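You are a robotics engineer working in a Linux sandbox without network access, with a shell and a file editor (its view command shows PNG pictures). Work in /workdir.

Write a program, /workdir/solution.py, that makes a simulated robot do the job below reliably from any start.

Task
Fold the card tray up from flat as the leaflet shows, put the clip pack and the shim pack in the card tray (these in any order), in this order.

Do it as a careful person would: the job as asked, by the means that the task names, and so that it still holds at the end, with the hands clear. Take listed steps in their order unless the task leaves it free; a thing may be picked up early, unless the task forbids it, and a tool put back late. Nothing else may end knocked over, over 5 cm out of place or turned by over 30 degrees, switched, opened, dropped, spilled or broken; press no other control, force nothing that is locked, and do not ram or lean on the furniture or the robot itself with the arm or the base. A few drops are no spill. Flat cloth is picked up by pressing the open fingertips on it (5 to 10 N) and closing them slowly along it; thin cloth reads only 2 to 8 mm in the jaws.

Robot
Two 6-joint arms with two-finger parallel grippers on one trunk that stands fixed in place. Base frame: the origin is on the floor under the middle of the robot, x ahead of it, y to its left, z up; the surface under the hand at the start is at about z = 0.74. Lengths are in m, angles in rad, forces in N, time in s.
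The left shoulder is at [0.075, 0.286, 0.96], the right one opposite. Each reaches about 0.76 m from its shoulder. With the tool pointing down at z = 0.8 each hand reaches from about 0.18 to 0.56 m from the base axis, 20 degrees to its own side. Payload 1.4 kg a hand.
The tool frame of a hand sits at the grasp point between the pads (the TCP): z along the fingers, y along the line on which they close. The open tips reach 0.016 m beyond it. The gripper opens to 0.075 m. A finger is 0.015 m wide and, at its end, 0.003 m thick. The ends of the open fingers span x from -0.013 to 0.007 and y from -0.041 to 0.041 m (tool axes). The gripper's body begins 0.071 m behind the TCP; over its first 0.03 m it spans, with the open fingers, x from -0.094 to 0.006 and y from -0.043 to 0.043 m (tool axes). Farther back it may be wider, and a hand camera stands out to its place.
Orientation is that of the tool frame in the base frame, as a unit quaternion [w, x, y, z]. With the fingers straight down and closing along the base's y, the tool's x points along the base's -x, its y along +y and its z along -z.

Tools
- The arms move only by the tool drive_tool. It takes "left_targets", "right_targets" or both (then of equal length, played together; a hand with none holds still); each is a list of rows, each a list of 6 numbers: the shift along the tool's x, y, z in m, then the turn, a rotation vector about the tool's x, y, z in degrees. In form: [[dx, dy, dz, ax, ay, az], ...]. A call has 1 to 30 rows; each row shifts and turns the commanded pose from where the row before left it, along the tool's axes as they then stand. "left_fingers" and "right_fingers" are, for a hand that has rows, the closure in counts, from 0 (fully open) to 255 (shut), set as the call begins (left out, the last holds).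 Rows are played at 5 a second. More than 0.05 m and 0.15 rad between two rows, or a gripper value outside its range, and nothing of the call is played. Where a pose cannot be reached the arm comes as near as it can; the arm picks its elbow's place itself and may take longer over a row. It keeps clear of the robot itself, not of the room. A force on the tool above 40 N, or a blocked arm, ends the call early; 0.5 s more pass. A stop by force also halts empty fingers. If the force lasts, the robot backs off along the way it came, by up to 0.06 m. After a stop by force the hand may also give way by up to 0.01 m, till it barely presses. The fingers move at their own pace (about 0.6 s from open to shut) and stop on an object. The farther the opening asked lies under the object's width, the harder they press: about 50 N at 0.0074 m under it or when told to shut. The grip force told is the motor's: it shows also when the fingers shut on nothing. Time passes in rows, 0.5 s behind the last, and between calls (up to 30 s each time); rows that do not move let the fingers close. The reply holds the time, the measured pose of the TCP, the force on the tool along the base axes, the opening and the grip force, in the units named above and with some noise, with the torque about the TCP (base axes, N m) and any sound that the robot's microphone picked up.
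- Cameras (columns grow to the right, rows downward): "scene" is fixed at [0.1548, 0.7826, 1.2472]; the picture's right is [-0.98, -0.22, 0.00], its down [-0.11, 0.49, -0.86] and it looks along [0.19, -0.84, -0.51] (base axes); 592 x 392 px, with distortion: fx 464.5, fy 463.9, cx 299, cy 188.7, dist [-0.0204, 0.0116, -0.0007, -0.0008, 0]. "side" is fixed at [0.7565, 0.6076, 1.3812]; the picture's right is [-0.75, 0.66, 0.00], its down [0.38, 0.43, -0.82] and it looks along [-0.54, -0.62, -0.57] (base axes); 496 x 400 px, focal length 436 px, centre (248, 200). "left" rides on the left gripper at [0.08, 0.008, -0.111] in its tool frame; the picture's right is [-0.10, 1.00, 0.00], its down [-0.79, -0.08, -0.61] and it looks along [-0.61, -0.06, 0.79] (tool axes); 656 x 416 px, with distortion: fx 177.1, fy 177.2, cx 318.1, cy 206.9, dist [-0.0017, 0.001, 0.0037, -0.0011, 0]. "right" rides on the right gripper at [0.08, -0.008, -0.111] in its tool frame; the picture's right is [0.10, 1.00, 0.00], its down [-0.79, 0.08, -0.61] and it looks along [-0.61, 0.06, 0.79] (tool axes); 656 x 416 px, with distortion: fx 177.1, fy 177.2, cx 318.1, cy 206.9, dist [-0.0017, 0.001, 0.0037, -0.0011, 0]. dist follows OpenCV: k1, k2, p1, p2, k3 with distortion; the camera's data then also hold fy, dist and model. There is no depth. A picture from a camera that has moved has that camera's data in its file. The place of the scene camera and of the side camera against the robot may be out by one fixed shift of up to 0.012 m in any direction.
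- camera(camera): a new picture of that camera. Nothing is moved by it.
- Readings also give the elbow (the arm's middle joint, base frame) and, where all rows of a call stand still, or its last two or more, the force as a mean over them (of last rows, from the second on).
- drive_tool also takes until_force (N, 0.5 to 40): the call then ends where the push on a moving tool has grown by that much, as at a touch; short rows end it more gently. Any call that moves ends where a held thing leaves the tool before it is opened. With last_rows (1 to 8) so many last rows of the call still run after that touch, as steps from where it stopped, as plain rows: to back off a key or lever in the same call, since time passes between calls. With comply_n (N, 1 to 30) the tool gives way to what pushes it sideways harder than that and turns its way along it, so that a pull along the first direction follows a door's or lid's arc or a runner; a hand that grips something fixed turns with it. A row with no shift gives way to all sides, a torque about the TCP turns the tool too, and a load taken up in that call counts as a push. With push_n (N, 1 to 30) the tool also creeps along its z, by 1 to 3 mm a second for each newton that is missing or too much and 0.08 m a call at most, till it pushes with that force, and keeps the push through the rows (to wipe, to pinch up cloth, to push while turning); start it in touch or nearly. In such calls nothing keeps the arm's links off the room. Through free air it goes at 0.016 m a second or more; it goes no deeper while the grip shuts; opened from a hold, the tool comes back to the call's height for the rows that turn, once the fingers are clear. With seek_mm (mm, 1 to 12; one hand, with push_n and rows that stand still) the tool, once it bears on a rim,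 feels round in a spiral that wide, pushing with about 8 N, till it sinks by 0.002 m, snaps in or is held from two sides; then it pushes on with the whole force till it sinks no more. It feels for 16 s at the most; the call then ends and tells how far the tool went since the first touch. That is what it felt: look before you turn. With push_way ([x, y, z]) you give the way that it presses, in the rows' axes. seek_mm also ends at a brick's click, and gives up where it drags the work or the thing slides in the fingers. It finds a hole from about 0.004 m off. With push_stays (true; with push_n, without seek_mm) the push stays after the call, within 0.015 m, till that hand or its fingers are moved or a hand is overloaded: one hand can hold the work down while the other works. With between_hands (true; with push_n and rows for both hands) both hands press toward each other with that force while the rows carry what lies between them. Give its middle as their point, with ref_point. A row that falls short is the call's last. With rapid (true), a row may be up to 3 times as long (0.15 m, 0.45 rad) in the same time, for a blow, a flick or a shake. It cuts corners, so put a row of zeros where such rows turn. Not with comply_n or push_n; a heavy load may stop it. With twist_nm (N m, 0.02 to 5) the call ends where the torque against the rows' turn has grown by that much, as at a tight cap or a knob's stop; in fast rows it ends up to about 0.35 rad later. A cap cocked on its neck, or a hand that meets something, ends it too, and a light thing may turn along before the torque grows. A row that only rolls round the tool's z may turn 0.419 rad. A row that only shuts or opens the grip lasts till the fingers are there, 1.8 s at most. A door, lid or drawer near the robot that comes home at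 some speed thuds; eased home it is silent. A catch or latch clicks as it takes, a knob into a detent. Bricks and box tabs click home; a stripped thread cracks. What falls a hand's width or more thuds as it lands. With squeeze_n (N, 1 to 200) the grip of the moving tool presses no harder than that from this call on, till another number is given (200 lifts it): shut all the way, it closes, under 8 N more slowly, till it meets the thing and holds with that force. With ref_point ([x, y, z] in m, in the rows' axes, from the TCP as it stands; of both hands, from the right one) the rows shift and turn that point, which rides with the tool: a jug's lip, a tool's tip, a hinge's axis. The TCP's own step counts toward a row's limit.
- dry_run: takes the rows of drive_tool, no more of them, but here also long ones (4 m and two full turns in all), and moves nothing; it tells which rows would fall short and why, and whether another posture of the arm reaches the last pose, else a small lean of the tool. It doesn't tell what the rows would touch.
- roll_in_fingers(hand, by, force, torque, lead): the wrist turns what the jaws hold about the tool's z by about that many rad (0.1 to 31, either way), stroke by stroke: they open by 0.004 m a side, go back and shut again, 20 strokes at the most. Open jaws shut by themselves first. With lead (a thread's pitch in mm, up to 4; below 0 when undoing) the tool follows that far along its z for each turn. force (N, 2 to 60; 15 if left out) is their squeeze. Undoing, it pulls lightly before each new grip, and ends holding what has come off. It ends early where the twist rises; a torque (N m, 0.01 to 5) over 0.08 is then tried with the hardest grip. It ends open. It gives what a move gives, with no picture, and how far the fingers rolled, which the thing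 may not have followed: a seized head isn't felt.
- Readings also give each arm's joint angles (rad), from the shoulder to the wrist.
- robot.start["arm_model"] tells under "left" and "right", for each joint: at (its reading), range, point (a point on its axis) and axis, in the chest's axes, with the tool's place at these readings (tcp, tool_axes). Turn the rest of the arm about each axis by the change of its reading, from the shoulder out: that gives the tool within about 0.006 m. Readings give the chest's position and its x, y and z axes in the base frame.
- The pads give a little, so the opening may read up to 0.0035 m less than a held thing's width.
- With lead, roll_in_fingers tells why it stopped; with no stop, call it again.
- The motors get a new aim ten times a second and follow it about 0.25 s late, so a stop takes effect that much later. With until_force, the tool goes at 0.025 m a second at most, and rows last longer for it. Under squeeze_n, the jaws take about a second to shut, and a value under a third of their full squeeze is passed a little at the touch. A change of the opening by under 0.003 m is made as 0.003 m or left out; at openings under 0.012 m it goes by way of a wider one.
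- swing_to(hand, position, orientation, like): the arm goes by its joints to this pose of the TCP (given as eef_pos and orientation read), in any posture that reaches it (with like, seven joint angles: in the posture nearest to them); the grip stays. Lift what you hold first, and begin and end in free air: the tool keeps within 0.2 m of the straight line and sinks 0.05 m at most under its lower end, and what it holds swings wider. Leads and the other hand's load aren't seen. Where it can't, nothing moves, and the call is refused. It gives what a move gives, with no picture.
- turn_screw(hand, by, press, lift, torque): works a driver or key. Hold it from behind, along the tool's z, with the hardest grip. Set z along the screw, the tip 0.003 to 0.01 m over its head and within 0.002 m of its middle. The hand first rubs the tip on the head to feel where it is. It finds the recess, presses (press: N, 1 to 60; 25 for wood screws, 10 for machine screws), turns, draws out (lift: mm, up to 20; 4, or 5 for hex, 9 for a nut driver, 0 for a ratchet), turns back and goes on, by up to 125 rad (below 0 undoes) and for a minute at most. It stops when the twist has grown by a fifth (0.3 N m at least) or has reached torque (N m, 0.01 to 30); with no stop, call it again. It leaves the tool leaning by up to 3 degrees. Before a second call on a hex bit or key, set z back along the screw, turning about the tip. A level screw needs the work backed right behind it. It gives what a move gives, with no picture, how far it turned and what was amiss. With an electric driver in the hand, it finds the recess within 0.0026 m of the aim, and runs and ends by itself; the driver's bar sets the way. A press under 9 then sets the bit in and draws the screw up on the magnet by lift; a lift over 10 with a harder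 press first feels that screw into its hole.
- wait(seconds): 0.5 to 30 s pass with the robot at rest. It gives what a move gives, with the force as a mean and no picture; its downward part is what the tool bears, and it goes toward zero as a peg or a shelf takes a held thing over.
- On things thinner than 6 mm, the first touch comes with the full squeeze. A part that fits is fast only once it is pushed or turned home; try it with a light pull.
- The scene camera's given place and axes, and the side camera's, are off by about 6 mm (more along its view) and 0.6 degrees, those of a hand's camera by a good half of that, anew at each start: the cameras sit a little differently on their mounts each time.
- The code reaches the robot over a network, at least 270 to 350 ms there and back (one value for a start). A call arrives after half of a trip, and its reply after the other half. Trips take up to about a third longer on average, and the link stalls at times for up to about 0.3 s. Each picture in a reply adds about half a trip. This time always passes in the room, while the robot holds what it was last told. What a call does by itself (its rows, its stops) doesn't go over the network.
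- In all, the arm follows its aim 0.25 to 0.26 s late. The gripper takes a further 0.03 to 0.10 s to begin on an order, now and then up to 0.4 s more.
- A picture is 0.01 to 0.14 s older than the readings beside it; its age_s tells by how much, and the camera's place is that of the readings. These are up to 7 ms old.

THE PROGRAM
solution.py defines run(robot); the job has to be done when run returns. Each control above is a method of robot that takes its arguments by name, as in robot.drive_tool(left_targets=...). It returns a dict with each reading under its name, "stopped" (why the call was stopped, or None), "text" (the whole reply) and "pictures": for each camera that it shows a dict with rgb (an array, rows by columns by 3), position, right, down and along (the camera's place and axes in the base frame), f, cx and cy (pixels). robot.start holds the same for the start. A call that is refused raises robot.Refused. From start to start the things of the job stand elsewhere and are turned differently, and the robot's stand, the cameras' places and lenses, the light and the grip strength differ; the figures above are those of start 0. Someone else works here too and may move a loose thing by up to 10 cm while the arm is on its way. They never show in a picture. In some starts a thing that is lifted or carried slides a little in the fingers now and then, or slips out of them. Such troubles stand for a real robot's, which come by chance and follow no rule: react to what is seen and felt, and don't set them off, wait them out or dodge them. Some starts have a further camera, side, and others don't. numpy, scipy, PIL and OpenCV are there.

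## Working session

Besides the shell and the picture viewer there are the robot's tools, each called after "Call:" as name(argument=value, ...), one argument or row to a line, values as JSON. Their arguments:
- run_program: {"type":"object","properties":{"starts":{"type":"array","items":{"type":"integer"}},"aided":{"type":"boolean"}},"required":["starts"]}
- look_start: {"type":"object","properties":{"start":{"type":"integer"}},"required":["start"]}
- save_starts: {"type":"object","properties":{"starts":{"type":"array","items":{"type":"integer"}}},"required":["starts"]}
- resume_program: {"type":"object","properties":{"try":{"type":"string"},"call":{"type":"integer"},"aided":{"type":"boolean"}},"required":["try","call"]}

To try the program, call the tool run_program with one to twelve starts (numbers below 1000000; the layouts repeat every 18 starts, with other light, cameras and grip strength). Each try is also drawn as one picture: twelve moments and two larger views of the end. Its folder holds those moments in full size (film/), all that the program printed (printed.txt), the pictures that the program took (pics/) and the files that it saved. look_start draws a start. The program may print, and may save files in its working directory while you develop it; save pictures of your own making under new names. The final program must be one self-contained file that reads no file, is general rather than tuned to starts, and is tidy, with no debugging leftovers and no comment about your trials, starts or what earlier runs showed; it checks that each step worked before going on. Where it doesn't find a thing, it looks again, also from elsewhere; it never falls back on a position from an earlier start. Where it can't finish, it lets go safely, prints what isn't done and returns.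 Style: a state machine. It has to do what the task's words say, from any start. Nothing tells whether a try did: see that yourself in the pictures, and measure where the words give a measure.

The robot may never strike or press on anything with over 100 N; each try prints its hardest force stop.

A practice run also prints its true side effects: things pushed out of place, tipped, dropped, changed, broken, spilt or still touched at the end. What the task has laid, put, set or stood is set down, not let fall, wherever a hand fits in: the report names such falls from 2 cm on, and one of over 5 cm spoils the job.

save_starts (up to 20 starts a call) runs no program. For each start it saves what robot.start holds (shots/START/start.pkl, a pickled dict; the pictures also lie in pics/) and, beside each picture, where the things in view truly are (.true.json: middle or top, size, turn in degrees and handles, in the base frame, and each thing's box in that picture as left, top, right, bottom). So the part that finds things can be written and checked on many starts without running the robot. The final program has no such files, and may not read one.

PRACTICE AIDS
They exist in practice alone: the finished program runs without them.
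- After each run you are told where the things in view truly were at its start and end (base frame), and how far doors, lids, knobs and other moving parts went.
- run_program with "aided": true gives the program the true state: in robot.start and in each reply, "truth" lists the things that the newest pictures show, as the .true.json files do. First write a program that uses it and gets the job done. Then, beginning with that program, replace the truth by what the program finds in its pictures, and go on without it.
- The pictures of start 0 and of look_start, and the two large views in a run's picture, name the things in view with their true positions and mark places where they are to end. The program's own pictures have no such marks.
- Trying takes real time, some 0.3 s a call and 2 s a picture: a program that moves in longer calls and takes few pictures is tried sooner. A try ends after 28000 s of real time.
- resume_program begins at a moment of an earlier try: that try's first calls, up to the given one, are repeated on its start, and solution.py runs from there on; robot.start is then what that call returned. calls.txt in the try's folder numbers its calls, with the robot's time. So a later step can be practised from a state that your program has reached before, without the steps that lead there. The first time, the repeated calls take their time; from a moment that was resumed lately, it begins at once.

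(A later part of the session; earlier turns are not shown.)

```bash
cd /workdir && wc -l p/*.py x/*.py && cat mk2.sh && cat p/a_geom.py p/b_tray.py
```

```text
  169 p/a_geom.py
   65 p/b_tray.py
  153 p/c_vis.py
  260 p/d_rig.py
   90 p/e_eyes.py
  311 p/f_ops.py
   39 p/g_job.py
   70 p/z_dev.py
    9 x/cal.py
   34 x/fold.py
 1200 total
#!/bin/bash
# usage: mk2.sh exp [rundir mark]
cd /workdir; python3 - "$@" <<'P'
import sys,pickle,base64,zlib,glob
s=''.join(open(n).read() for n in sorted(glob.glob('p/[a-z]_*.py')))
st=None
if len(sys.argv)>2:
    r=glob.glob('runs/%s_*'%sys.argv[2])[0];st=pickle.load(open(r+'/states.pkl','rb'))[sys.argv[3]];print('resume',r,'call',st['n'])
s+='STATE=pickle.loads(__import__("zlib").decompress(__import__("base64").b64decode(%r)))\n'%base64.b64encode(zlib.compress(pickle.dumps(st)))
s+=open(f'x/{sys.argv[1]}.py').read();open('solution.py','w').write(s);compile(s,'s','exec')
P
"""Fold the card tray up from its blank, then put the clip pack and the shim pack into it.

Poses are 4x4 matrices in metres. The tray's frame lies in the middle of the top face of its
base, with X across the tray (away from the robot), Y along it (to the left) and Z up.
Points of the tray are written in millimetres and angles in degrees.
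"""
import itertools

import cv2
import numpy as np
from scipy.optimize import least_squares, minimize
from scipy.spatial.transform import Rotation

HANDS = ('left', 'right')
SIGN = {'left': 1, 'right': -1}
OTHER = {'left': 'right', 'right': 'left'}
NEAR, FAR = -1, 1
TABLE = 0.74
CARD = 0.003
DOWN = np.diag([-1.0, 1.0, -1.0])
TIP = (0.0, 0.0, 0.016)
OPEN = 75.0


class Trouble(Exception):
    """A step went wrong in a way that calls for letting go and looking again."""


# ---------------------------------------------------------------- geometry

def pose(R=np.eye(3), p=(0, 0, 0)):
    T = np.eye(4)
    T[:3, :3], T[:3, 3] = R, p
    return T


def rot(vector):
    return Rotation.from_rotvec(vector).as_matrix()


def rotvec(R):
    return Rotation.from_matrix(R).as_rotvec()


def Rx(degrees):
    return rot([np.radians(degrees), 0, 0])


def Ry(degrees):
    return rot([0, np.radians(degrees), 0])


def Rz(degrees):
    return rot([0, 0, np.radians(degrees)])


def sind(degrees):
    return np.sin(np.radians(degrees))


def cosd(degrees):
    return np.cos(np.radians(degrees))


def inv(T):
    return pose(T[:3, :3].T, -T[:3, :3].T @ T[:3, 3])


def apply(T, points):
    return np.asarray(points, float) @ T[:3, :3].T + T[:3, 3]


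def from_axes(axes, position):
    u, _, v = np.linalg.svd(np.array(axes, float).T)
    return pose(u @ v, position)


def from_six(six):
    return pose(rot(six[3:6]), six[:3])


def to_six(T):
    return np.r_[T[:3, 3], rotvec(T[:3, :3])]


def flat_pose(x, y, yaw, z=TABLE + CARD):
    return pose(Rz(yaw), (x, y, z))


def yaw_of(T):
    return np.degrees(np.arctan2(T[1, 0], T[0, 0]))


def wrap(degrees, period=180):
    return (degrees + period / 2) % period - period / 2


def raised(T, height):
    return pose(p=(0, 0, height / 1000)) @ T


def interpolate(start, ways, step, turn):
    """Poses along straight lines through ways, at most step (m) and turn (rad) apart."""
    out = []
    for end in ways:
        shift, spin = end[:3, 3] - start[:3, 3], rotvec(start[:3, :3].T @ end[:3, :3])
        n = int(np.ceil(max(np.linalg.norm(shift) / step, np.linalg.norm(spin) / turn, 1e-6)))
        out += [pose(start[:3, :3] @ rot(spin * k / n), start[:3, 3] + shift * k / n) for k in range(1, n + 1)]
        start = end
    return out


def tool(point, yaw=0, rx=0, ry=0, at=TIP):
    """The downward tool with its point `at` on `point` (mm), turned by yaw, then leant about X and Y."""
    R = Ry(ry) @ Rx(rx) @ Rz(yaw) @ DOWN
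    return pose(R, np.array(point) / 1000 - R @ np.array(at))


class Kinematics:
    """The six moving joints of one arm, as robot.start describes them."""
    MOVING = [0, 1, 3, 4, 5, 6]
    ELBOW_STRETCHED = 0.45

    def __init__(self, model, chest):
        self.zero, self.limits, points, axes = (
            np.array(model[key], float)[self.MOVING] for key in ('at', 'range', 'point', 'axis'))
        self.limits[2, 0] = self.ELBOW_STRETCHED
        self.points = points + chest
        self.axes = axes / np.linalg.norm(axes, axis=1)[:, None]
        self.skews = [np.cross(np.eye(3), axis) for axis in self.axes]
        self.tool = from_axes(model['tool_axes'], np.array(model['tcp']) + chest)

    def chain(self, q):
        """The tool's pose, and each joint's axis and a point on it."""
        T, link = np.eye(4), np.eye(4)
        axes, points = np.zeros((6, 3)), np.zeros((6, 3))
        for i, (turn, K) in enumerate(zip(q - self.zero, self.skews)):
            axes[i] = T[:3, :3] @ self.axes[i]
            points[i] = T[:3, :3] @ self.points[i] + T[:3, 3]
            link[:3, :3] = np.eye(3) + np.sin(turn) * K + (1 - np.cos(turn)) * K @ K
            link[:3, 3] = self.points[i] - link[:3, :3] @ self.points[i]
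            T = T @ link
        return T @ self.tool, axes, points

    def forward(self, q):
        return self.chain(q)[0]

    def jacobian(self, q):
        T, axes, points = self.chain(q)
        return T, np.vstack([np.cross(axes, T[:3, 3] - points).T, axes.T])

    def inverse(self, goal, q, margin=-0.1, turn_weight=0.2):
        """Joint angles near q for the goal, and the shift and turn that remain."""
        weight = np.array([1, 1, 1] + [turn_weight] * 3)
        for _ in range(60):
            T, J = self.jacobian(q)
            error = np.r_[goal[:3, 3] - T[:3, 3], rotvec(goal[:3, :3] @ T[:3, :3].T)]
            J = J * weight[:, None]
            free = np.ones(6)
            for _ in range(2):
                dq = np.linalg.solve((J * free).T @ (J * free) + 1e-5 * np.eye(6), free * (J.T @ (error * weight)))
                free *= ~((q <= self.limits[:, 0] + margin) & (dq < 0) | (q >= self.limits[:, 1] - margin) & (dq > 0))
            if np.abs(dq).max() < 5e-5:
                break
            q = np.clip(q + dq * min(1, 0.4 / np.abs(dq).max()),
                        self.limits[:, 0] + margin, self.limits[:, 1] - margin)
        return q, np.linalg.norm(error[:3]), np.linalg.norm(error[3:])


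# ---------------------------------------------------------------- the tray's blank

WALL_CREASE, WALL_HEIGHT = 66.5, 61.5
EAR_CREASE = 105.0
OUTER_CREASE, TOP_CREASE, INNER_CREASE, FLAP_END = 108.2, 171.3, 178.0, 237.3
FOLDS = ([('wall', side) for side in (NEAR, FAR)]
         + [('ear', side, end) for side in (NEAR, FAR) for end in (1, -1)]
         + [(part, end) for end in (1, -1) for part in ('outer', 'top', 'inner')])
FLAT = dict.fromkeys(FOLDS, 0.0)


def hinge(R, x, y):
    """The turn R about the point (x, y) of the blank's middle plane."""
    point = np.array([x / 1000, y / 1000, -CARD / 2])
    return pose(R, point - R @ point)


def panels(angles):
    """Corners (m) of every panel at these fold angles. A panel's crease joins its last and first corner."""
    def corners(T, outline):
        return apply(T, np.c_[np.array(outline) / 1000, np.full(len(outline), -CARD / 2)])

    def strip(T, end, near, far, near_half, far_half):
        return corners(T, [(-near_half, end * near), (-far_half, end * far), (far_half, end * far),
                           (near_half, end * near)])

    out = {'base': strip(np.eye(4), 1, -OUTER_CREASE, OUTER_CREASE, WALL_CREASE, WALL_CREASE)}
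    for side in (NEAR, FAR):
        T = hinge(Ry(-side * angles['wall', side]), side * WALL_CREASE, 0)
        rim = WALL_CREASE + WALL_HEIGHT
        out['wall', side] = corners(T, [(side * x, y * EAR_CREASE) for x, y in
                                        ((WALL_CREASE, -1), (rim, -1), (rim, 1), (WALL_CREASE, 1))])
        for end in (1, -1):
            ear = [(126.3, EAR_CREASE), (123, 141.5), (110.6, 165.5), (71, 165.5), (70, EAR_CREASE)]
            out['ear', side, end] = corners(T @ hinge(Rx(end * angles['ear', side, end]), 0, end * EAR_CREASE),
                                            [(side * x, end * y) for x, y in ear])
    for end in (1, -1):
        T = np.eye(4)
        for part, near, far, halves in (('outer', OUTER_CREASE, TOP_CREASE, (67.7, 67.7)),
                                        ('top', TOP_CREASE, INNER_CREASE, (64.2, 64.2)),
                                        ('inner', INNER_CREASE, FLAP_END, (64.2, 61))):
            T = T @ hinge(Rx(end * angles[part, end]), 0, end * near)
            out[part, end] = strip(T, end, near, far, *halves)
    return out


def draw_blank():
    """The flat blank at 1 px/mm, rows along Y: 1 on bare card, 0 on the table, the slots and the printed frame."""
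    half, fine = np.array([150, 260]), 8
    picture = np.zeros((2 * half[::-1] + 1) * fine, np.float32)

    def pixels(points):
        return [np.round((np.array(points) + half) * fine + (fine - 1) / 2).astype(np.int32)]

    for corners in panels(FLAT).values():
        cv2.fillPoly(picture, pixels(corners[:, :2] * 1000), 1)
    frame = []
    for sx, sy in ((1, 1), (-1, 1), (-1, -1), (1, -1)):
        for y0, y1, x0, x1, value in ((98.7, 103.3, 21.3, 49, 0), (237, 240.5, 25, 45, 1)):
            cv2.fillPoly(picture, pixels(np.array([(x0, y0), (x0, y1), (x1, y1), (x1, y0)]) * (sx, sy)), value)
        frame += [(sx * (46.4 + 6 * cosd(a)), sy * (79.2 + 6 * sind(a))) for a in np.linspace(0, 90, 6)[::sx * sy]]
    cv2.polylines(picture, pixels(frame), True, 0, int(1.6 * fine))
    return cv2.resize(picture, None, fx=1 / fine, fy=1 / fine, interpolation=cv2.INTER_AREA)
```

```bash
cd /workdir && cat p/d_rig.py
```

```text
# ---------------------------------------------------------------- the robot

STIFFNESS = np.array([80, 80, 80, 10, 10, 10.0])
FRICTION_LAG = np.array([0.005, 0.023, 0.015, 0.015, 0.013, 0.012])
LINK_WEIGHTS = np.array([1.5, 1.2, 1.3])[:, None] * [0, 0, -9.8]
# Spread of an arm's errors: joint zeros, flange (shift, turn), shoulder (shift, turn), sag, play.
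ARM_SPREAD = np.r_[0.02, 0.025, 0.025, 0.03, 0.03, 0.04, [0.004] * 3, [0.02] * 3, [0.005] * 3, [0.012] * 3,
                   0.004, 0.006, 0.012, 0.004, 0.002, 0.002, 0.003, 0.003, 0.003]
ARM_DRIFT = np.r_[[0.001] * 3, [0.002] * 3, np.zeros(21)]
FINGER_ENDS = np.array([[0.006, 0.0392, 0.0155], [0.006, -0.0392, 0.0155]])

HAND_CORNERS = np.array([(x, side * y, z) for side in (1, -1) for x, y, z in (
    (0, 0.04, 0.016), (-0.098, 0.045, -0.06), (0.007, 0.045, -0.06), (0.1, 0.022, -0.098), (0.105, 0.022, -0.15),
    (-0.06, 0.04, -0.17))])
TRUNK_FRONT, TRUNK_TOP = 0.17, 0.92


def apart(a, b):
    """Room between two hands at the poses a and b, along the line between them."""
    way = a[:3, 3] - b[:3, 3]
    way /= np.linalg.norm(way)
    return (apply(a, HAND_CORNERS) @ way).min() - (apply(b, HAND_CORNERS) @ way).max()


class Arm:
    """One soft arm: what it reads, what it was told, and how its true pose differs from both."""

    def __init__(self, hand, start):
        self.hand = hand
        self.kin = Kinematics(start['arm_model'][hand], np.array(start['chest position']))
        self.errors = np.zeros(len(ARM_SPREAD))
        self.lag = np.array([0.85 * FRICTION_LAG, -0.85 * FRICTION_LAG])
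        self.sightings = ([], [])
        self.fingers = np.eye(4)
        self.read(start)
        self.mount = inv(View(start['pictures'][hand]).pose) @ self.reading
        self.command = self.reading
        self.relax()

    def read(self, reply):
        self.reading = pose(Rotation.from_quat(np.roll(reply[self.hand + '_orientation'], -1)).as_matrix(),
                            reply[self.hand + '_eef_pos'])
        self.q = self.kin.inverse(self.reading, np.array(reply[self.hand + '_joint angles'])[self.kin.MOVING])[0]
        self.gap = 1000 * reply[self.hand + '_grip_width']

    def relax(self):
        """Take the present pose as the goal, with no push."""
        self.goal, self.aim = self.now(), self.q
        self.way, self.push = np.zeros(6), np.zeros(6)

    def flange(self, q, errors, strain=0):
        """The tool's pose as its camera's mount has it, for joint readings q and these errors."""
        _, axes, points = self.kin.chain(q)
        masses = np.array([(points[1] + points[2]) / 2, (points[2] + points[3]) / 2, points[5]])
        dq = errors[:6] + errors[21:] * strain
        for j in (1, 2, 3):
            dq[j] += errors[17 + j] * axes[j] @ np.cross(masses[j - 1:] - points[j], LINK_WEIGHTS[j - 1:]).sum(0)
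        middle = pose(p=(0.35, 0, 0.8))
        return middle @ from_six(errors[12:18]) @ inv(middle) @ self.kin.forward(q + dq) @ from_six(errors[6:12])

    def strain(self):
        return np.tanh((self.kin.inverse(self.command, self.q)[0] - self.q) / 0.005)

    def now(self):
        return self.flange(self.q, self.errors, self.strain()) @ self.fingers

    def solve(self, T, q, margin=0.05):
        """Joint readings that truly put the fingertip at T, and the turn (rad) it had to give up for that."""
        tip = pose(p=TIP)
        for _ in range(2):
            goal = self.kin.forward(q) @ inv(self.flange(q, self.errors) @ self.fingers) @ T
            q, shift, turn = self.kin.inverse(goal, q, margin)
            if shift > 0.001:
                for _ in range(2):
                    offset = self.kin.forward(q)[:3, :3] @ tip[:3, 3]
                    q, shift, turn = self.kin.inverse(pose(goal[:3, :3], apply(goal, TIP) - offset), q, margin, 0.02)
        return q, (turn if shift < 0.003 else np.inf)

    def plan(self, path, push=None):
        """Commanded poses for a true path; they lead by the joints' lag and by what it takes to push."""
        before, out = self.push, []
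        push = before if push is None else push
        aim, way = self.aim, self.way
        for i, T in enumerate(path):
            q, turn = self.solve(T, aim)
            if turn > 0.17:
                raise Trouble('the %s hand cannot reach' % self.hand)
            aim, way = q, np.clip(way + (q - aim) / 0.003, -1, 1)
            wrench = before + (push - before) * min(1, (i + 1) / min(len(path), 4))
            lead = np.abs(way) * np.where(way > 0, *self.lag) + self.kin.jacobian(q)[1].T @ wrench / STIFFNESS
            out.append(self.kin.forward(np.clip(q + lead, *self.kin.limits.T)))
        self.goal, self.aim, self.way, self.push = path[-1], aim, way, push
        return out

    def fits(self, *poses):
        """Whether the hand reaches all these poses with ease and stays clear of the trunk."""
        corners = np.vstack([apply(T, HAND_CORNERS) for T in poses])
        if np.maximum(corners[:, 0] - TRUNK_FRONT, corners[:, 2] - TRUNK_TOP).min() < 0:
            return False
        q = self.aim
        for T in poses:
            q, turn = self.solve(T, q, 0.11)
            if turn > 0.01:
                return False
        return True

    def learn_lag(self):
        """After a move through free air, what is left of the way is the joints' lag."""
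        rest = np.clip(self.aim - self.q, -0.04, 0.04)
        self.lag += 0.6 * rest * np.array([self.way > 0.9, self.way < -0.9])

    def sight_fingers(self, view):
        """Find the open fingers' ends in a picture, and from them the fingers' place against the camera."""
        if self.gap < OPEN - 1:
            return
        for end, found in zip(FINGER_ENDS, self.sightings):
            guess, behind = view.project(apply(self.mount, [end, end - (0.003, 0, 0.01)]))
            pixel = find_fingertip(view, guess, (guess - behind) / np.linalg.norm(guess - behind))
            if pixel is not None:
                found.append(pixel)
        if all(self.sightings):
            pixels = [np.median(found, 0) for found in self.sightings]

            def misfit(six):
                seen = view.project(apply(self.mount @ from_six(six), FINGER_ENDS))
                return np.r_[(seen - pixels).ravel() / 0.3, six[:3] / 0.003, six[3:] / 0.006]
            self.fingers = from_six(least_squares(misfit, np.zeros(6), x_scale=0.003).x)


class Rig:
    """Both arms and the tray's pose, estimated together from the hand cameras' pictures."""

    def __init__(self, robot):
        self.robot = robot
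        self.arms = {hand: Arm(hand, robot.start) for hand in HANDS}
        self.tray = np.eye(4)
        self.spread = np.diag(np.r_[0.05, 0.05, 0.2, ARM_SPREAD, ARM_SPREAD] ** 2)
        self.clicks = 0

    def take(self, reply):
        for arm in self.arms.values():
            arm.read(reply)
        self.clicks += sum(line.count('click') for line in reply['text'].splitlines() if 'heard' in line)
        return reply

    def wait(self, seconds):
        self.take(self.robot.wait(seconds=seconds))

    def view(self, camera):
        """A new picture; a hand camera's pose is corrected for the arm's errors."""
        view = View(self.robot.camera(camera=camera)['pictures'][camera])
        if camera in HANDS:
            arm = self.arms[camera]
            arm.q = arm.kin.inverse(view.pose @ arm.mount, arm.q)[0]
            view.pose = self.camera_pose(camera)
        return view

    def camera_pose(self, hand):
        arm = self.arms[hand]
        return arm.flange(arm.q, arm.errors, arm.strain()) @ inv(arm.mount)

    def here(self, hand):
        """The tool's true pose in the tray's frame."""
        return inv(self.tray) @ self.arms[hand].now()

    def aimed(self, hand):
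        """The tool's goal in the tray's frame."""
        return inv(self.tray) @ self.arms[hand].goal

    def loosen(self, by=0.03):
        """The tray may have moved by about this much."""
        self.spread[:3, :3] += np.diag([by, by, 6 * by]) ** 2

    def fuse(self, hand, seen, information):
        """Kalman update with the tray's pose as seen by this hand's camera; False if it cannot be right."""
        arm, n = self.arms[hand], len(ARM_SPREAD)
        first = 3 + n * HANDS.index(hand)
        columns = np.r_[0:3, first:first + n]
        strain = arm.strain()

        def moved(change):
            return pose(rot([0, 0, change[2]]) @ self.tray[:3, :3], self.tray[:3, 3] + [change[0], change[1], 0])

        def expect(change):
            return arm.mount @ inv(arm.flange(arm.q, arm.errors + change[3:], strain)) @ moved(change)

        self.spread[columns[3:], columns[3:]] += ARM_DRIFT ** 2
        noise = np.linalg.inv(information) + np.diag([0.0005] * 3 + [0.003] * 3) ** 2
        change, J = np.zeros(len(self.spread)), np.zeros((6, len(self.spread)))
        for _ in range(3):
            base = to_six(inv(seen) @ expect(change[columns]))
            J[:, columns] = np.array([to_six(inv(seen) @ expect(change[columns] + 1e-5 * unit)) - base
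                                      for unit in np.eye(len(columns))]).T / 1e-5
            surprise = J @ change - base
            doubt = np.linalg.inv(J @ self.spread @ J.T + noise)
            gain = self.spread @ J.T @ doubt
            change = gain @ surprise
        self.surprise = surprise @ doubt @ surprise
        if self.surprise > 60:
            return False
        self.spread = self.spread - gain @ J @ self.spread
        self.tray = moved(change)
        for i, name in enumerate(HANDS):
            self.arms[name].errors = self.arms[name].errors + change[3 + n * i:3 + n * (i + 1)]
        return True

    def move(self, ways, step=25, turn=0.1, gap=None, push=None, at=TIP, still=0, free=False, frame=None, **options):
        """Move hands through poses of the frame (the tray's by default), step mm a row.

        gap is the jaws' opening in mm, push the force at the tool's point `at` once it is there.
        With free, the move ends in free air and teaches the arm's lag.
        """
        frame = self.tray if frame is None else frame
        paths = {}
        for hand, way in ways.items():
            arm = self.arms[hand]
            way = [frame @ T for T in np.reshape(way, (-1, 4, 4))]
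            wrench = None
            if push is not None:
                force = frame[:3, :3] @ np.array(push, float)
                wrench = np.r_[force, np.cross(way[-1][:3, :3] @ np.array(at), force)]
            path = arm.plan(interpolate(arm.goal, way, step / 1000, turn), wrench)
            paths[hand] = path + path[-1:] * (still + 2 * free)
        if gap is not None:
            options.update({hand + '_fingers': int(np.clip(255 * (1 - gap / OPEN), 0, 255)) for hand in ways})
            options.setdefault('squeeze_n', 200)
        self.play(paths, options)
        for hand in ways if free else ():
            self.arms[hand].learn_lag()

    def play(self, paths, options):
        """Play commanded poses; after a grip that lost its touch the rest of them is still played."""
        for _ in range(12):
            rows = {}
            for hand in paths:
                paths[hand] = interpolate(self.arms[hand].command, paths[hand], 0.049, 0.145)
            count = min(30, max(map(len, paths.values())))
            for hand, path in paths.items():
                arm = self.arms[hand]
                poses = [arm.command] + (path + path[-1:] * count)[:count]
                steps = [to_six(inv(a) @ b) for a, b in zip(poses, poses[1:])]
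                rows[hand + '_targets'] = [np.r_[s[:3], np.degrees(s[3:])].tolist() for s in steps]
            try:
                reply = self.take(self.robot.drive_tool(**rows, **options))
            except self.robot.Refused as refusal:
                raise Trouble(str(refusal))
            stopped = reply['stopped'] or ('out of reach' if 'out of reach' in reply['text'] else None)
            for hand, path in paths.items():
                arm = self.arms[hand]
                arm.command = arm.reading if stopped else path[min(count, len(path)) - 1]
            if stopped and 'held thing' not in stopped:
                raise Trouble(stopped)
            if stopped:
                words = stopped.split()
                count = int(words[words.index('row') + 1]) - 1 if 'row' in words else count - 1
            if all(len(path) <= count for path in paths.values()):
                return
            paths = {hand: path[min(count, len(path) - 1):] for hand, path in paths.items()}
```

```bash
cd /workdir && cat p/f_ops.py
```

```text
# ---------------------------------------------------------------- what the hands do

BASE = pose()
HOVER = 86


class Crease:
    """Poses of a hand whose jaws close across a crease, given by its inner fingertip.

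    out runs outwards from the crease and up from the base (mm); tilt raises the outer finger.
    """

    def __init__(self, outwards, point, yaw, leans):
        self.frame = pose(Rz(outwards), np.array(point) / 1000)
        self.yaw, self.leans = yaw, leans

    @classmethod
    def of_wall(cls, hand, side, along, leans):
        s = SIGN[hand]
        return cls(90 - 90 * side, (side * WALL_CREASE, s * along, 0), -90 * s * side, -s * side * np.array(leans))

    @classmethod
    def of_end(cls, hand):
        s = SIGN[hand]
        return cls(90 * s, (-10, 0, 0), -90 * s, (0, 0))

    def finger(self, gap):
        return np.array((0.004, np.sign(self.yaw) * gap / 2000, TIP[2]))

    def pose(self, out, up, tilt, gap):
        lean = np.interp(tilt, (0, 42), self.leans)
        return self.frame @ tool((out, 0, up), self.yaw, lean, -tilt, self.finger(gap))

    def where(self, T, gap):
        return 1000 * apply(inv(self.frame) @ T, self.finger(gap))[[0, 2]]


class Hands:
    """The single moves of the job. Each begins and ends with the hands above the tray."""

    def __init__(self, rig, eyes):
        self.rig, self.eyes = rig, eyes

    def gap(self, hand):
        return self.rig.arms[hand].gap

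    def rest(self, *hands):
        self.rig.move({hand: tool((310, SIGN[hand] * 300, 900), -SIGN[hand] * 20) for hand in hands},
                      40, 0.13, frame=BASE, free=True)

    def hover(self, hand, T, gap):
        """Go to a pose above the tray, and see that the tray is still there."""
        rig = self.rig
        rig.move({hand: T}, 35, 0.13, gap=gap, free=True)
        before = rig.tray
        self.eyes.look(hand)
        moved = to_six(inv(before) @ rig.tray)
        if np.linalg.norm(moved[:3]) > 0.03 or abs(moved[5]) > 0.2:
            raise Trouble('the tray has moved')
        rig.move({hand: T}, free=True)

    def reach(self, hand, crease, out, up, tilt, width, press=None, finger=None, **options):
        """Put the inner fingertip of jaws that are `width` apart at a place by the crease."""
        self.rig.move({hand: crease.pose(out, up, tilt, width)}, push=None if press is None else (0, 0, -press),
                      at=crease.finger(width if finger is None else finger), **options)

    def hold(self, hand, x, y, ry=-10):
        """Press the base onto the table with the closed fingers."""
        T = tool((x, SIGN[hand] * y, -1), 0, -SIGN[hand] * 15, ry)
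        self.hover(hand, raised(T, HOVER), 0)
        self.rig.move({hand: raised(T, 10)}, 20, free=True)
        self.rig.move({hand: T}, 3, push=(0, 0, -4))
        self.rig.move({hand: T}, push=(0, 0, -17), still=1)
        self.rig.loosen(0.005)

    def lift(self, hand, height=HOVER):
        T = self.rig.aimed(hand)
        self.rig.move({hand: raised(T, 4)}, 1, push=(0, 0, 0))
        self.rig.move({hand: raised(T, height)}, 20)

    def drag(self, target):
        """Slide the tray towards the target with a closed finger of each hand pressed on it."""
        rig = self.rig
        way = to_six(inv(rig.tray) @ target)
        way = from_six(way / max(1, np.linalg.norm(way[:3]) / 0.15, abs(way[5]) / 0.45))
        touch = self.drag_points(way)
        before = rig.tray
        rig.move({hand: raised(T, HOVER) for hand, T in touch.items()}, 35, 0.13, gap=0, free=True)
        for hand in HANDS:
            self.eyes.look(hand)
        if np.linalg.norm(rig.tray[:3, 3] - before[:3, 3]) > 0.025:
            return
        rig.move({hand: raised(T, 12) for hand, T in touch.items()}, 15, free=True)
        rig.move(touch, 3, push=(0, 0, -6), still=1)
        start = [apply(rig.arms[hand].now(), TIP) for hand in HANDS]
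        pull = 2.5 * way[:2, 3] / max(np.linalg.norm(way[:2, 3]), 0.005)
        touch = {hand: way @ T for hand, T in touch.items()}
        rig.move(touch, 10, 0.05, push=(*pull, -6), still=2)
        end = [apply(rig.arms[hand].now(), TIP) for hand in HANDS]
        rig.move(touch, push=(0, 0, -5), still=1)
        rig.move({hand: raised(T, 12) for hand, T in touch.items()}, 4, push=(0, 0, 0))
        rig.move({hand: raised(T, HOVER) for hand, T in touch.items()}, 20, free=True)
        start, end = (flat_pose(*(a + b)[:2] / 2, np.degrees(np.arctan2(*(a - b)[1::-1]))) for a, b in (start, end))
        rig.tray = end @ inv(start) @ rig.tray
        rig.loosen()
        for hand in HANDS:
            self.eyes.look(hand)

    def drag_points(self, way):
        """For each hand, a pose on the card that it can follow all the way."""
        rig = self.rig
        if self.eyes.flat():
            options = list(itertools.product((130, 70, 10), (-10, -25, 0, -38), (0, -50, 50, -100, 100), (0, 45, 80)))
        else:
            options = list(itertools.product((70,), (-10, -20, -30), (-15, -35), (0,)))
        good = {hand: [] for hand in HANDS}
        for y, ry, x, yaw in options:
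            for hand, s in SIGN.items():
                T = tool((x, s * y, -1), -s * yaw, -s * 15, ry)
                if rig.arms[hand].fits(*[rig.tray @ A @ raised(T, z) for A in (BASE, way) for z in (0, HOVER)]):
                    good[hand].append(T)
                    for other in good[OTHER[hand]]:
                        if apart(T, other) > 0.04:
                            return {hand: T, OTHER[hand]: other}
        raise Trouble('the tray is out of reach')

    def calibrate(self, hand):
        """Look at the blank from poses like those of the work to come."""
        s = SIGN[hand]
        for x, y, z, yaw, lean, ry in ((-10, 200, 55, 0, 45, 0), (-10, 190, 35, 0, 0, 0), (0, 140, 50, 90, 35, 0),
                                       (-90, 70, 35, 90, 10, 0), (80, 70, 40, 90, 20, -15),
                                       (-15, 50, 40, 0, 15, -15), (0, 50, 70, 10, 5, 0)):
            T = tool((x, s * y, z), -s * yaw, -s * lean, ry)
            if self.rig.arms[hand].fits(self.rig.tray @ T):
                self.rig.move({hand: T}, 35, 0.13, gap=OPEN, free=True)
                self.eyes.look(hand)
        self.rest(hand)

    def pinch_wall(self, hand, side):
        """Press beside the crease with one finger and tip the flat wall up by its edge with the other."""
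        rig, crease = self.rig, Crease.of_wall(hand, side, 70, (10, 0) if side == FAR else (10, 30))
        self.hover(hand, crease.pose(-7, HOVER, 8, OPEN), OPEN)
        self.hover(hand, crease.pose(-7, 40, 0, OPEN), OPEN)
        rig.move({hand: crease.pose(-7, 9, -3, OPEN)}, 15, free=True)
        self.reach(hand, crease, -7, -1, -3, OPEN, 4, 0, step=3)
        self.reach(hand, crease, -7, -1, -3, OPEN, 24, 30, still=1)
        self.reach(hand, crease, -7, -1, -3, OPEN, gap=0, squeeze_n=18, still=1)
        say('pinch', hand)
        out, tilt = min(0, 60 - self.gap(hand)), 0
        for step in (14, 28, 42):
            if self.gap(hand) < 52:
                break
            tilt = step
            self.reach(hand, crease, out, -1, tilt, self.gap(hand) + 2, np.interp(tilt, (15, 42), (24, 17)),
                       turn=0.04, gap=0, squeeze_n=18 + tilt / 100)
            say('lift%d' % tilt, hand)
        if self.gap(hand) > 48:
            rig.wait(6)
        self.reach(hand, crease, out, 1, tilt, self.gap(hand) + 2, 0, gap=OPEN, still=2)
        rig.move({hand: [crease.pose(out - 6, up, max(8, 0.6 * tilt), OPEN) for up in (30, HOVER)]}, 15)

    def raise_wall(self, hand, side, angle):
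        """Close the jaws on a slanting wall till it stands between them, then bend it well past upright."""
        rig, crease = self.rig, Crease.of_wall(hand, side, 65, (17, 17))
        height, span = WALL_HEIGHT * sind(angle), WALL_HEIGHT * cosd(angle)
        out = (span - OPEN) / 2
        self.hover(hand, crease.pose(out, HOVER, 0, OPEN), OPEN)
        rig.move({hand: crease.pose(out, 9, 0, OPEN)}, 20, free=True)
        self.reach(hand, crease, out, -1, 0, OPEN, 6, 0, step=3)
        for gap in np.linspace(span, 0, 5)[:-1]:
            slope = max(angle, np.degrees(np.arctan2(height, max(gap, 0.7 * height))))
            up = WALL_HEIGHT * sind(slope) - height
            out = WALL_HEIGHT * cosd(slope) - gap / 2 if gap > 0.7 * height else up * cosd(slope) / sind(slope) + gap / 2
            self.reach(hand, crease, out, up - 1, 0, 0, 6, gap=gap, squeeze_n=50, step=5, still=1)
            say('w%d' % gap, hand, v=2)
        self.reach(hand, crease, 5, up, 0, 0, 6, gap=0, squeeze_n=50, step=6, still=2)
        say('shut', hand)
        gap = self.gap(hand)
        up = crease.where(rig.here(hand), gap)[1]
        slopes = np.arange(20, 91.0)
        slope = slopes[np.argmin(abs((WALL_HEIGHT * sind(slopes) - up) * cosd(slopes) / sind(slopes) - max(gap - 2.4, 0)))]
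        out = up * cosd(slope) / sind(slope)
        for tilt, press in ((0.1, 9), (35, 9), (0, 1)) if gap > 0.8 else ():
            self.reach(hand, crease, out * cosd(tilt) - up * sind(tilt), out * sind(tilt) + up * cosd(tilt), tilt,
                       self.gap(hand), press, turn=0.06, step=6, still=2, gap=0, squeeze_n=50 + tilt / 50)
            tilt > 1 and say('over', hand)
        self.reach(hand, crease, 18, up, 0, 0, 0, gap=57, step=7, still=2)
        self.reach(hand, crease, 25, HOVER, 5, 0, step=20)

    def break_wall(self, hand, side, top):
        """Press a standing wall far down into the tray, so that it springs back to about upright."""
        rig, s, radius = self.rig, SIGN[hand], 47

        def at(x, z):
            return tool((side * x, s * 62, z), -s * 90, -s * 22)

        def behind(angle):
            return at(WALL_CREASE + radius * cosd(angle) + 4 * sind(angle), radius * sind(angle) - 1.5 * cosd(angle) - 1.5)

        def force(angle):
            return 620 / radius * np.clip((angle - 64) / 60, 0, 1) * np.array([-0.6 * side * sind(angle), 0, cosd(angle)])

        self.hover(hand, at(118, HOVER), 0)
        rig.move({hand: [at(118, 40), at(100, 42)]}, 15)
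        for angle in (90, 115, top):
            rig.move({hand: behind(angle)}, 6, push=force(angle), still=1)
        say('flat', hand)
        rig.wait(3)
        rig.move({hand: behind(115)}, 10, push=force(90))
        rig.move({hand: [behind(90), at(90, 50), at(95, HOVER)]}, 12, push=(0, 0, 0))

    def fold_ear(self, hand, side):
        """Sweep an ear round into the tray, nearly back onto its wall."""
        rig, s, slant = self.rig, SIGN[hand], 14 if side == NEAR else 5

        def at(x, y, ry=0, z=24):
            return tool((side * x, s * y, z), -s * 90, -s * 40, side * ry)

        self.hover(hand, at(112, 149, slant, HOVER), 0)
        rig.move({hand: at(112, 149, slant)}, 20, free=True)
        rig.move({hand: [at(55, 150, slant), at(36, 148, slant), at(24, 139, slant), at(22, 122, slant / 2),
                         at(24, 92), at(34, 72, -10), at(49, 66, -15)]}, 12, still=2)
        say('ear', hand)
        rig.move({hand: [at(28, 85, -5), at(23, 112), at(23, 130, 0, 50), at(24, 140, 0, HOVER)]}, 13, free=True)

    def pinch_flap(self, hand):
        """Tip the inner wall of a flat end flap up, enough for a finger to get under it."""
        rig, crease = self.rig, Crease.of_end(hand)
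        self.hover(hand, crease.pose(INNER_CREASE - 3, 72, 0, OPEN), OPEN)
        rig.move({hand: crease.pose(INNER_CREASE - 3, 10, -3, OPEN)}, 20, free=True)
        self.reach(hand, crease, INNER_CREASE - 3, -1, -3, OPEN, 3, 0, step=3)
        self.reach(hand, crease, INNER_CREASE - 26, -1, -3, OPEN, 3, 0, step=5, still=1)
        self.reach(hand, crease, INNER_CREASE - 18, -1, -3, OPEN, 24, 30, still=1)
        self.reach(hand, crease, INNER_CREASE - 18, -1, -3, OPEN, gap=0, squeeze_n=14, still=1)
        say('pinch', hand)
        out = FLAP_END - 2 - self.gap(hand)
        for tilt in (9, 17, 26):
            self.reach(hand, crease, out, -1, tilt, self.gap(hand) + 2, np.interp(tilt, (15, 42), (24, 17)),
                       turn=0.04, gap=0, squeeze_n=14 + tilt / 100)
        say('lift', hand)
        rig.wait(4)
        self.reach(hand, crease, out + 3, 1, 26, self.gap(hand) + 2, 0, gap=OPEN, still=2)
        rig.move({hand: [crease.pose(out + 6, 30, 15, OPEN), crease.pose(out + 10, 70, 0, OPEN)]}, 15, free=True)

    def raise_flap(self, hand):
        """Slide the closed fingers under the end flap and stand it up against the ears."""
        rig, crease = self.rig, Crease.of_end(hand)

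        def at(out, up):
            return crease.pose(out, up, -46, 0)

        rig.move({hand: at(257, 55)}, gap=0, free=True)
        rig.move({hand: at(254, 9)}, 15, free=True)
        rig.move({hand: at(252, 0)}, 4, push=(0, 0, -2))
        rig.move({hand: at(224, 0)}, 8)
        rig.move({hand: [at(202, 24), at(178, 58), at(146, 84), at(110, 98)]}, 12, push=(0, 0, 0))
        say('plough', hand)

    def roll(self, hand, *stages):
        """Stages of (out, up, lean, gap, pull inwards, press down) for the inner fingertip at an end."""
        crease = Crease.of_end(hand)
        for out, up, lean, gap, pull, press in stages:
            self.rig.move({hand: crease.pose(out, up, -lean, gap)}, 8, 0.06, gap=gap,
                          push=(0, -SIGN[hand] * pull, -press), at=crease.finger(gap), still=1)
            say('roll', hand, v=2)

    def grip_wall(self, hand, side, tilt):
        """Take a long wall between the jaws and stand it `tilt` past upright."""
        def at(x, z, ry=0):
            return tool((side * x, SIGN[hand] * 62, z), -SIGN[hand] * 90, -SIGN[hand] * 25, side * ry)

        self.rig.move({hand: at(72, 90)}, gap=46, free=True)
        self.rig.move({hand: at(70, 24)}, free=True)
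        self.rig.move({hand: at(67.2 - 0.3 * tilt, 24, -tilt)}, gap=0, squeeze_n=60, still=3)
        say('grip', hand)

    def release_wall(self, hand):
        self.rig.move({hand: self.rig.aimed(hand)}, push=(0, 0, 0), gap=37, still=3)
        self.rig.move({hand: raised(self.rig.aimed(hand), 68)}, 20)

    def roll_end(self, hand):
        """Roll the raised flap over the ears and press its tabs home; the other hand squares the long walls."""
        rig, other, crease = self.rig, OTHER[hand], Crease.of_end(hand)
        self.roll(hand, (98, 102, 46, 30, 0, 0), (77, 99, 40, 60, 2, 2), (60, 80, 25, 60, 3, 3))
        say('r1', hand)
        self.lift(other, 90)
        self.grip_wall(other, NEAR, 4)
        self.release_wall(other)
        self.grip_wall(other, FAR, -1)
        rig.move({other: rig.aimed(other)}, push=(0, 0, -10), still=2)
        mark('gripped' + hand)
        self.roll(hand, (54, 62, 10, 60, 3, 5), (56, 45, 0, 57, 3, 6), (63, 31, 0, 49, 2, 6), (75, 24, 0, 36, 1, 6))
        say('r2', hand)
        rig.clicks = 0
        for press in (12, 17):
            self.reach(hand, crease, 104, 19, 0, 0, 7, gap=0, step=12, still=4)
            say('shut', hand)
            self.reach(hand, crease, 101, 19, 0, 9, 5, 0, gap=0, squeeze_n=6, still=4)
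            for up, force in ((16, press - 3), (12, press), (9, press + 2)):
                if not rig.clicks:
                    self.reach(hand, crease, 101, up, 0, 9, force, 0, still=3)
                    say('slide', hand)
            if rig.clicks:
                break
        self.reach(hand, crease, 101, 16, 0, 9, 0, still=2)
        self.reach(hand, crease, 90, 16, 0, 30, gap=30, still=4)
        self.reach(hand, crease, 82, HOVER, 0, 46, gap=46, step=15)
        self.release_wall(other)
        return rig.clicks > 0
```

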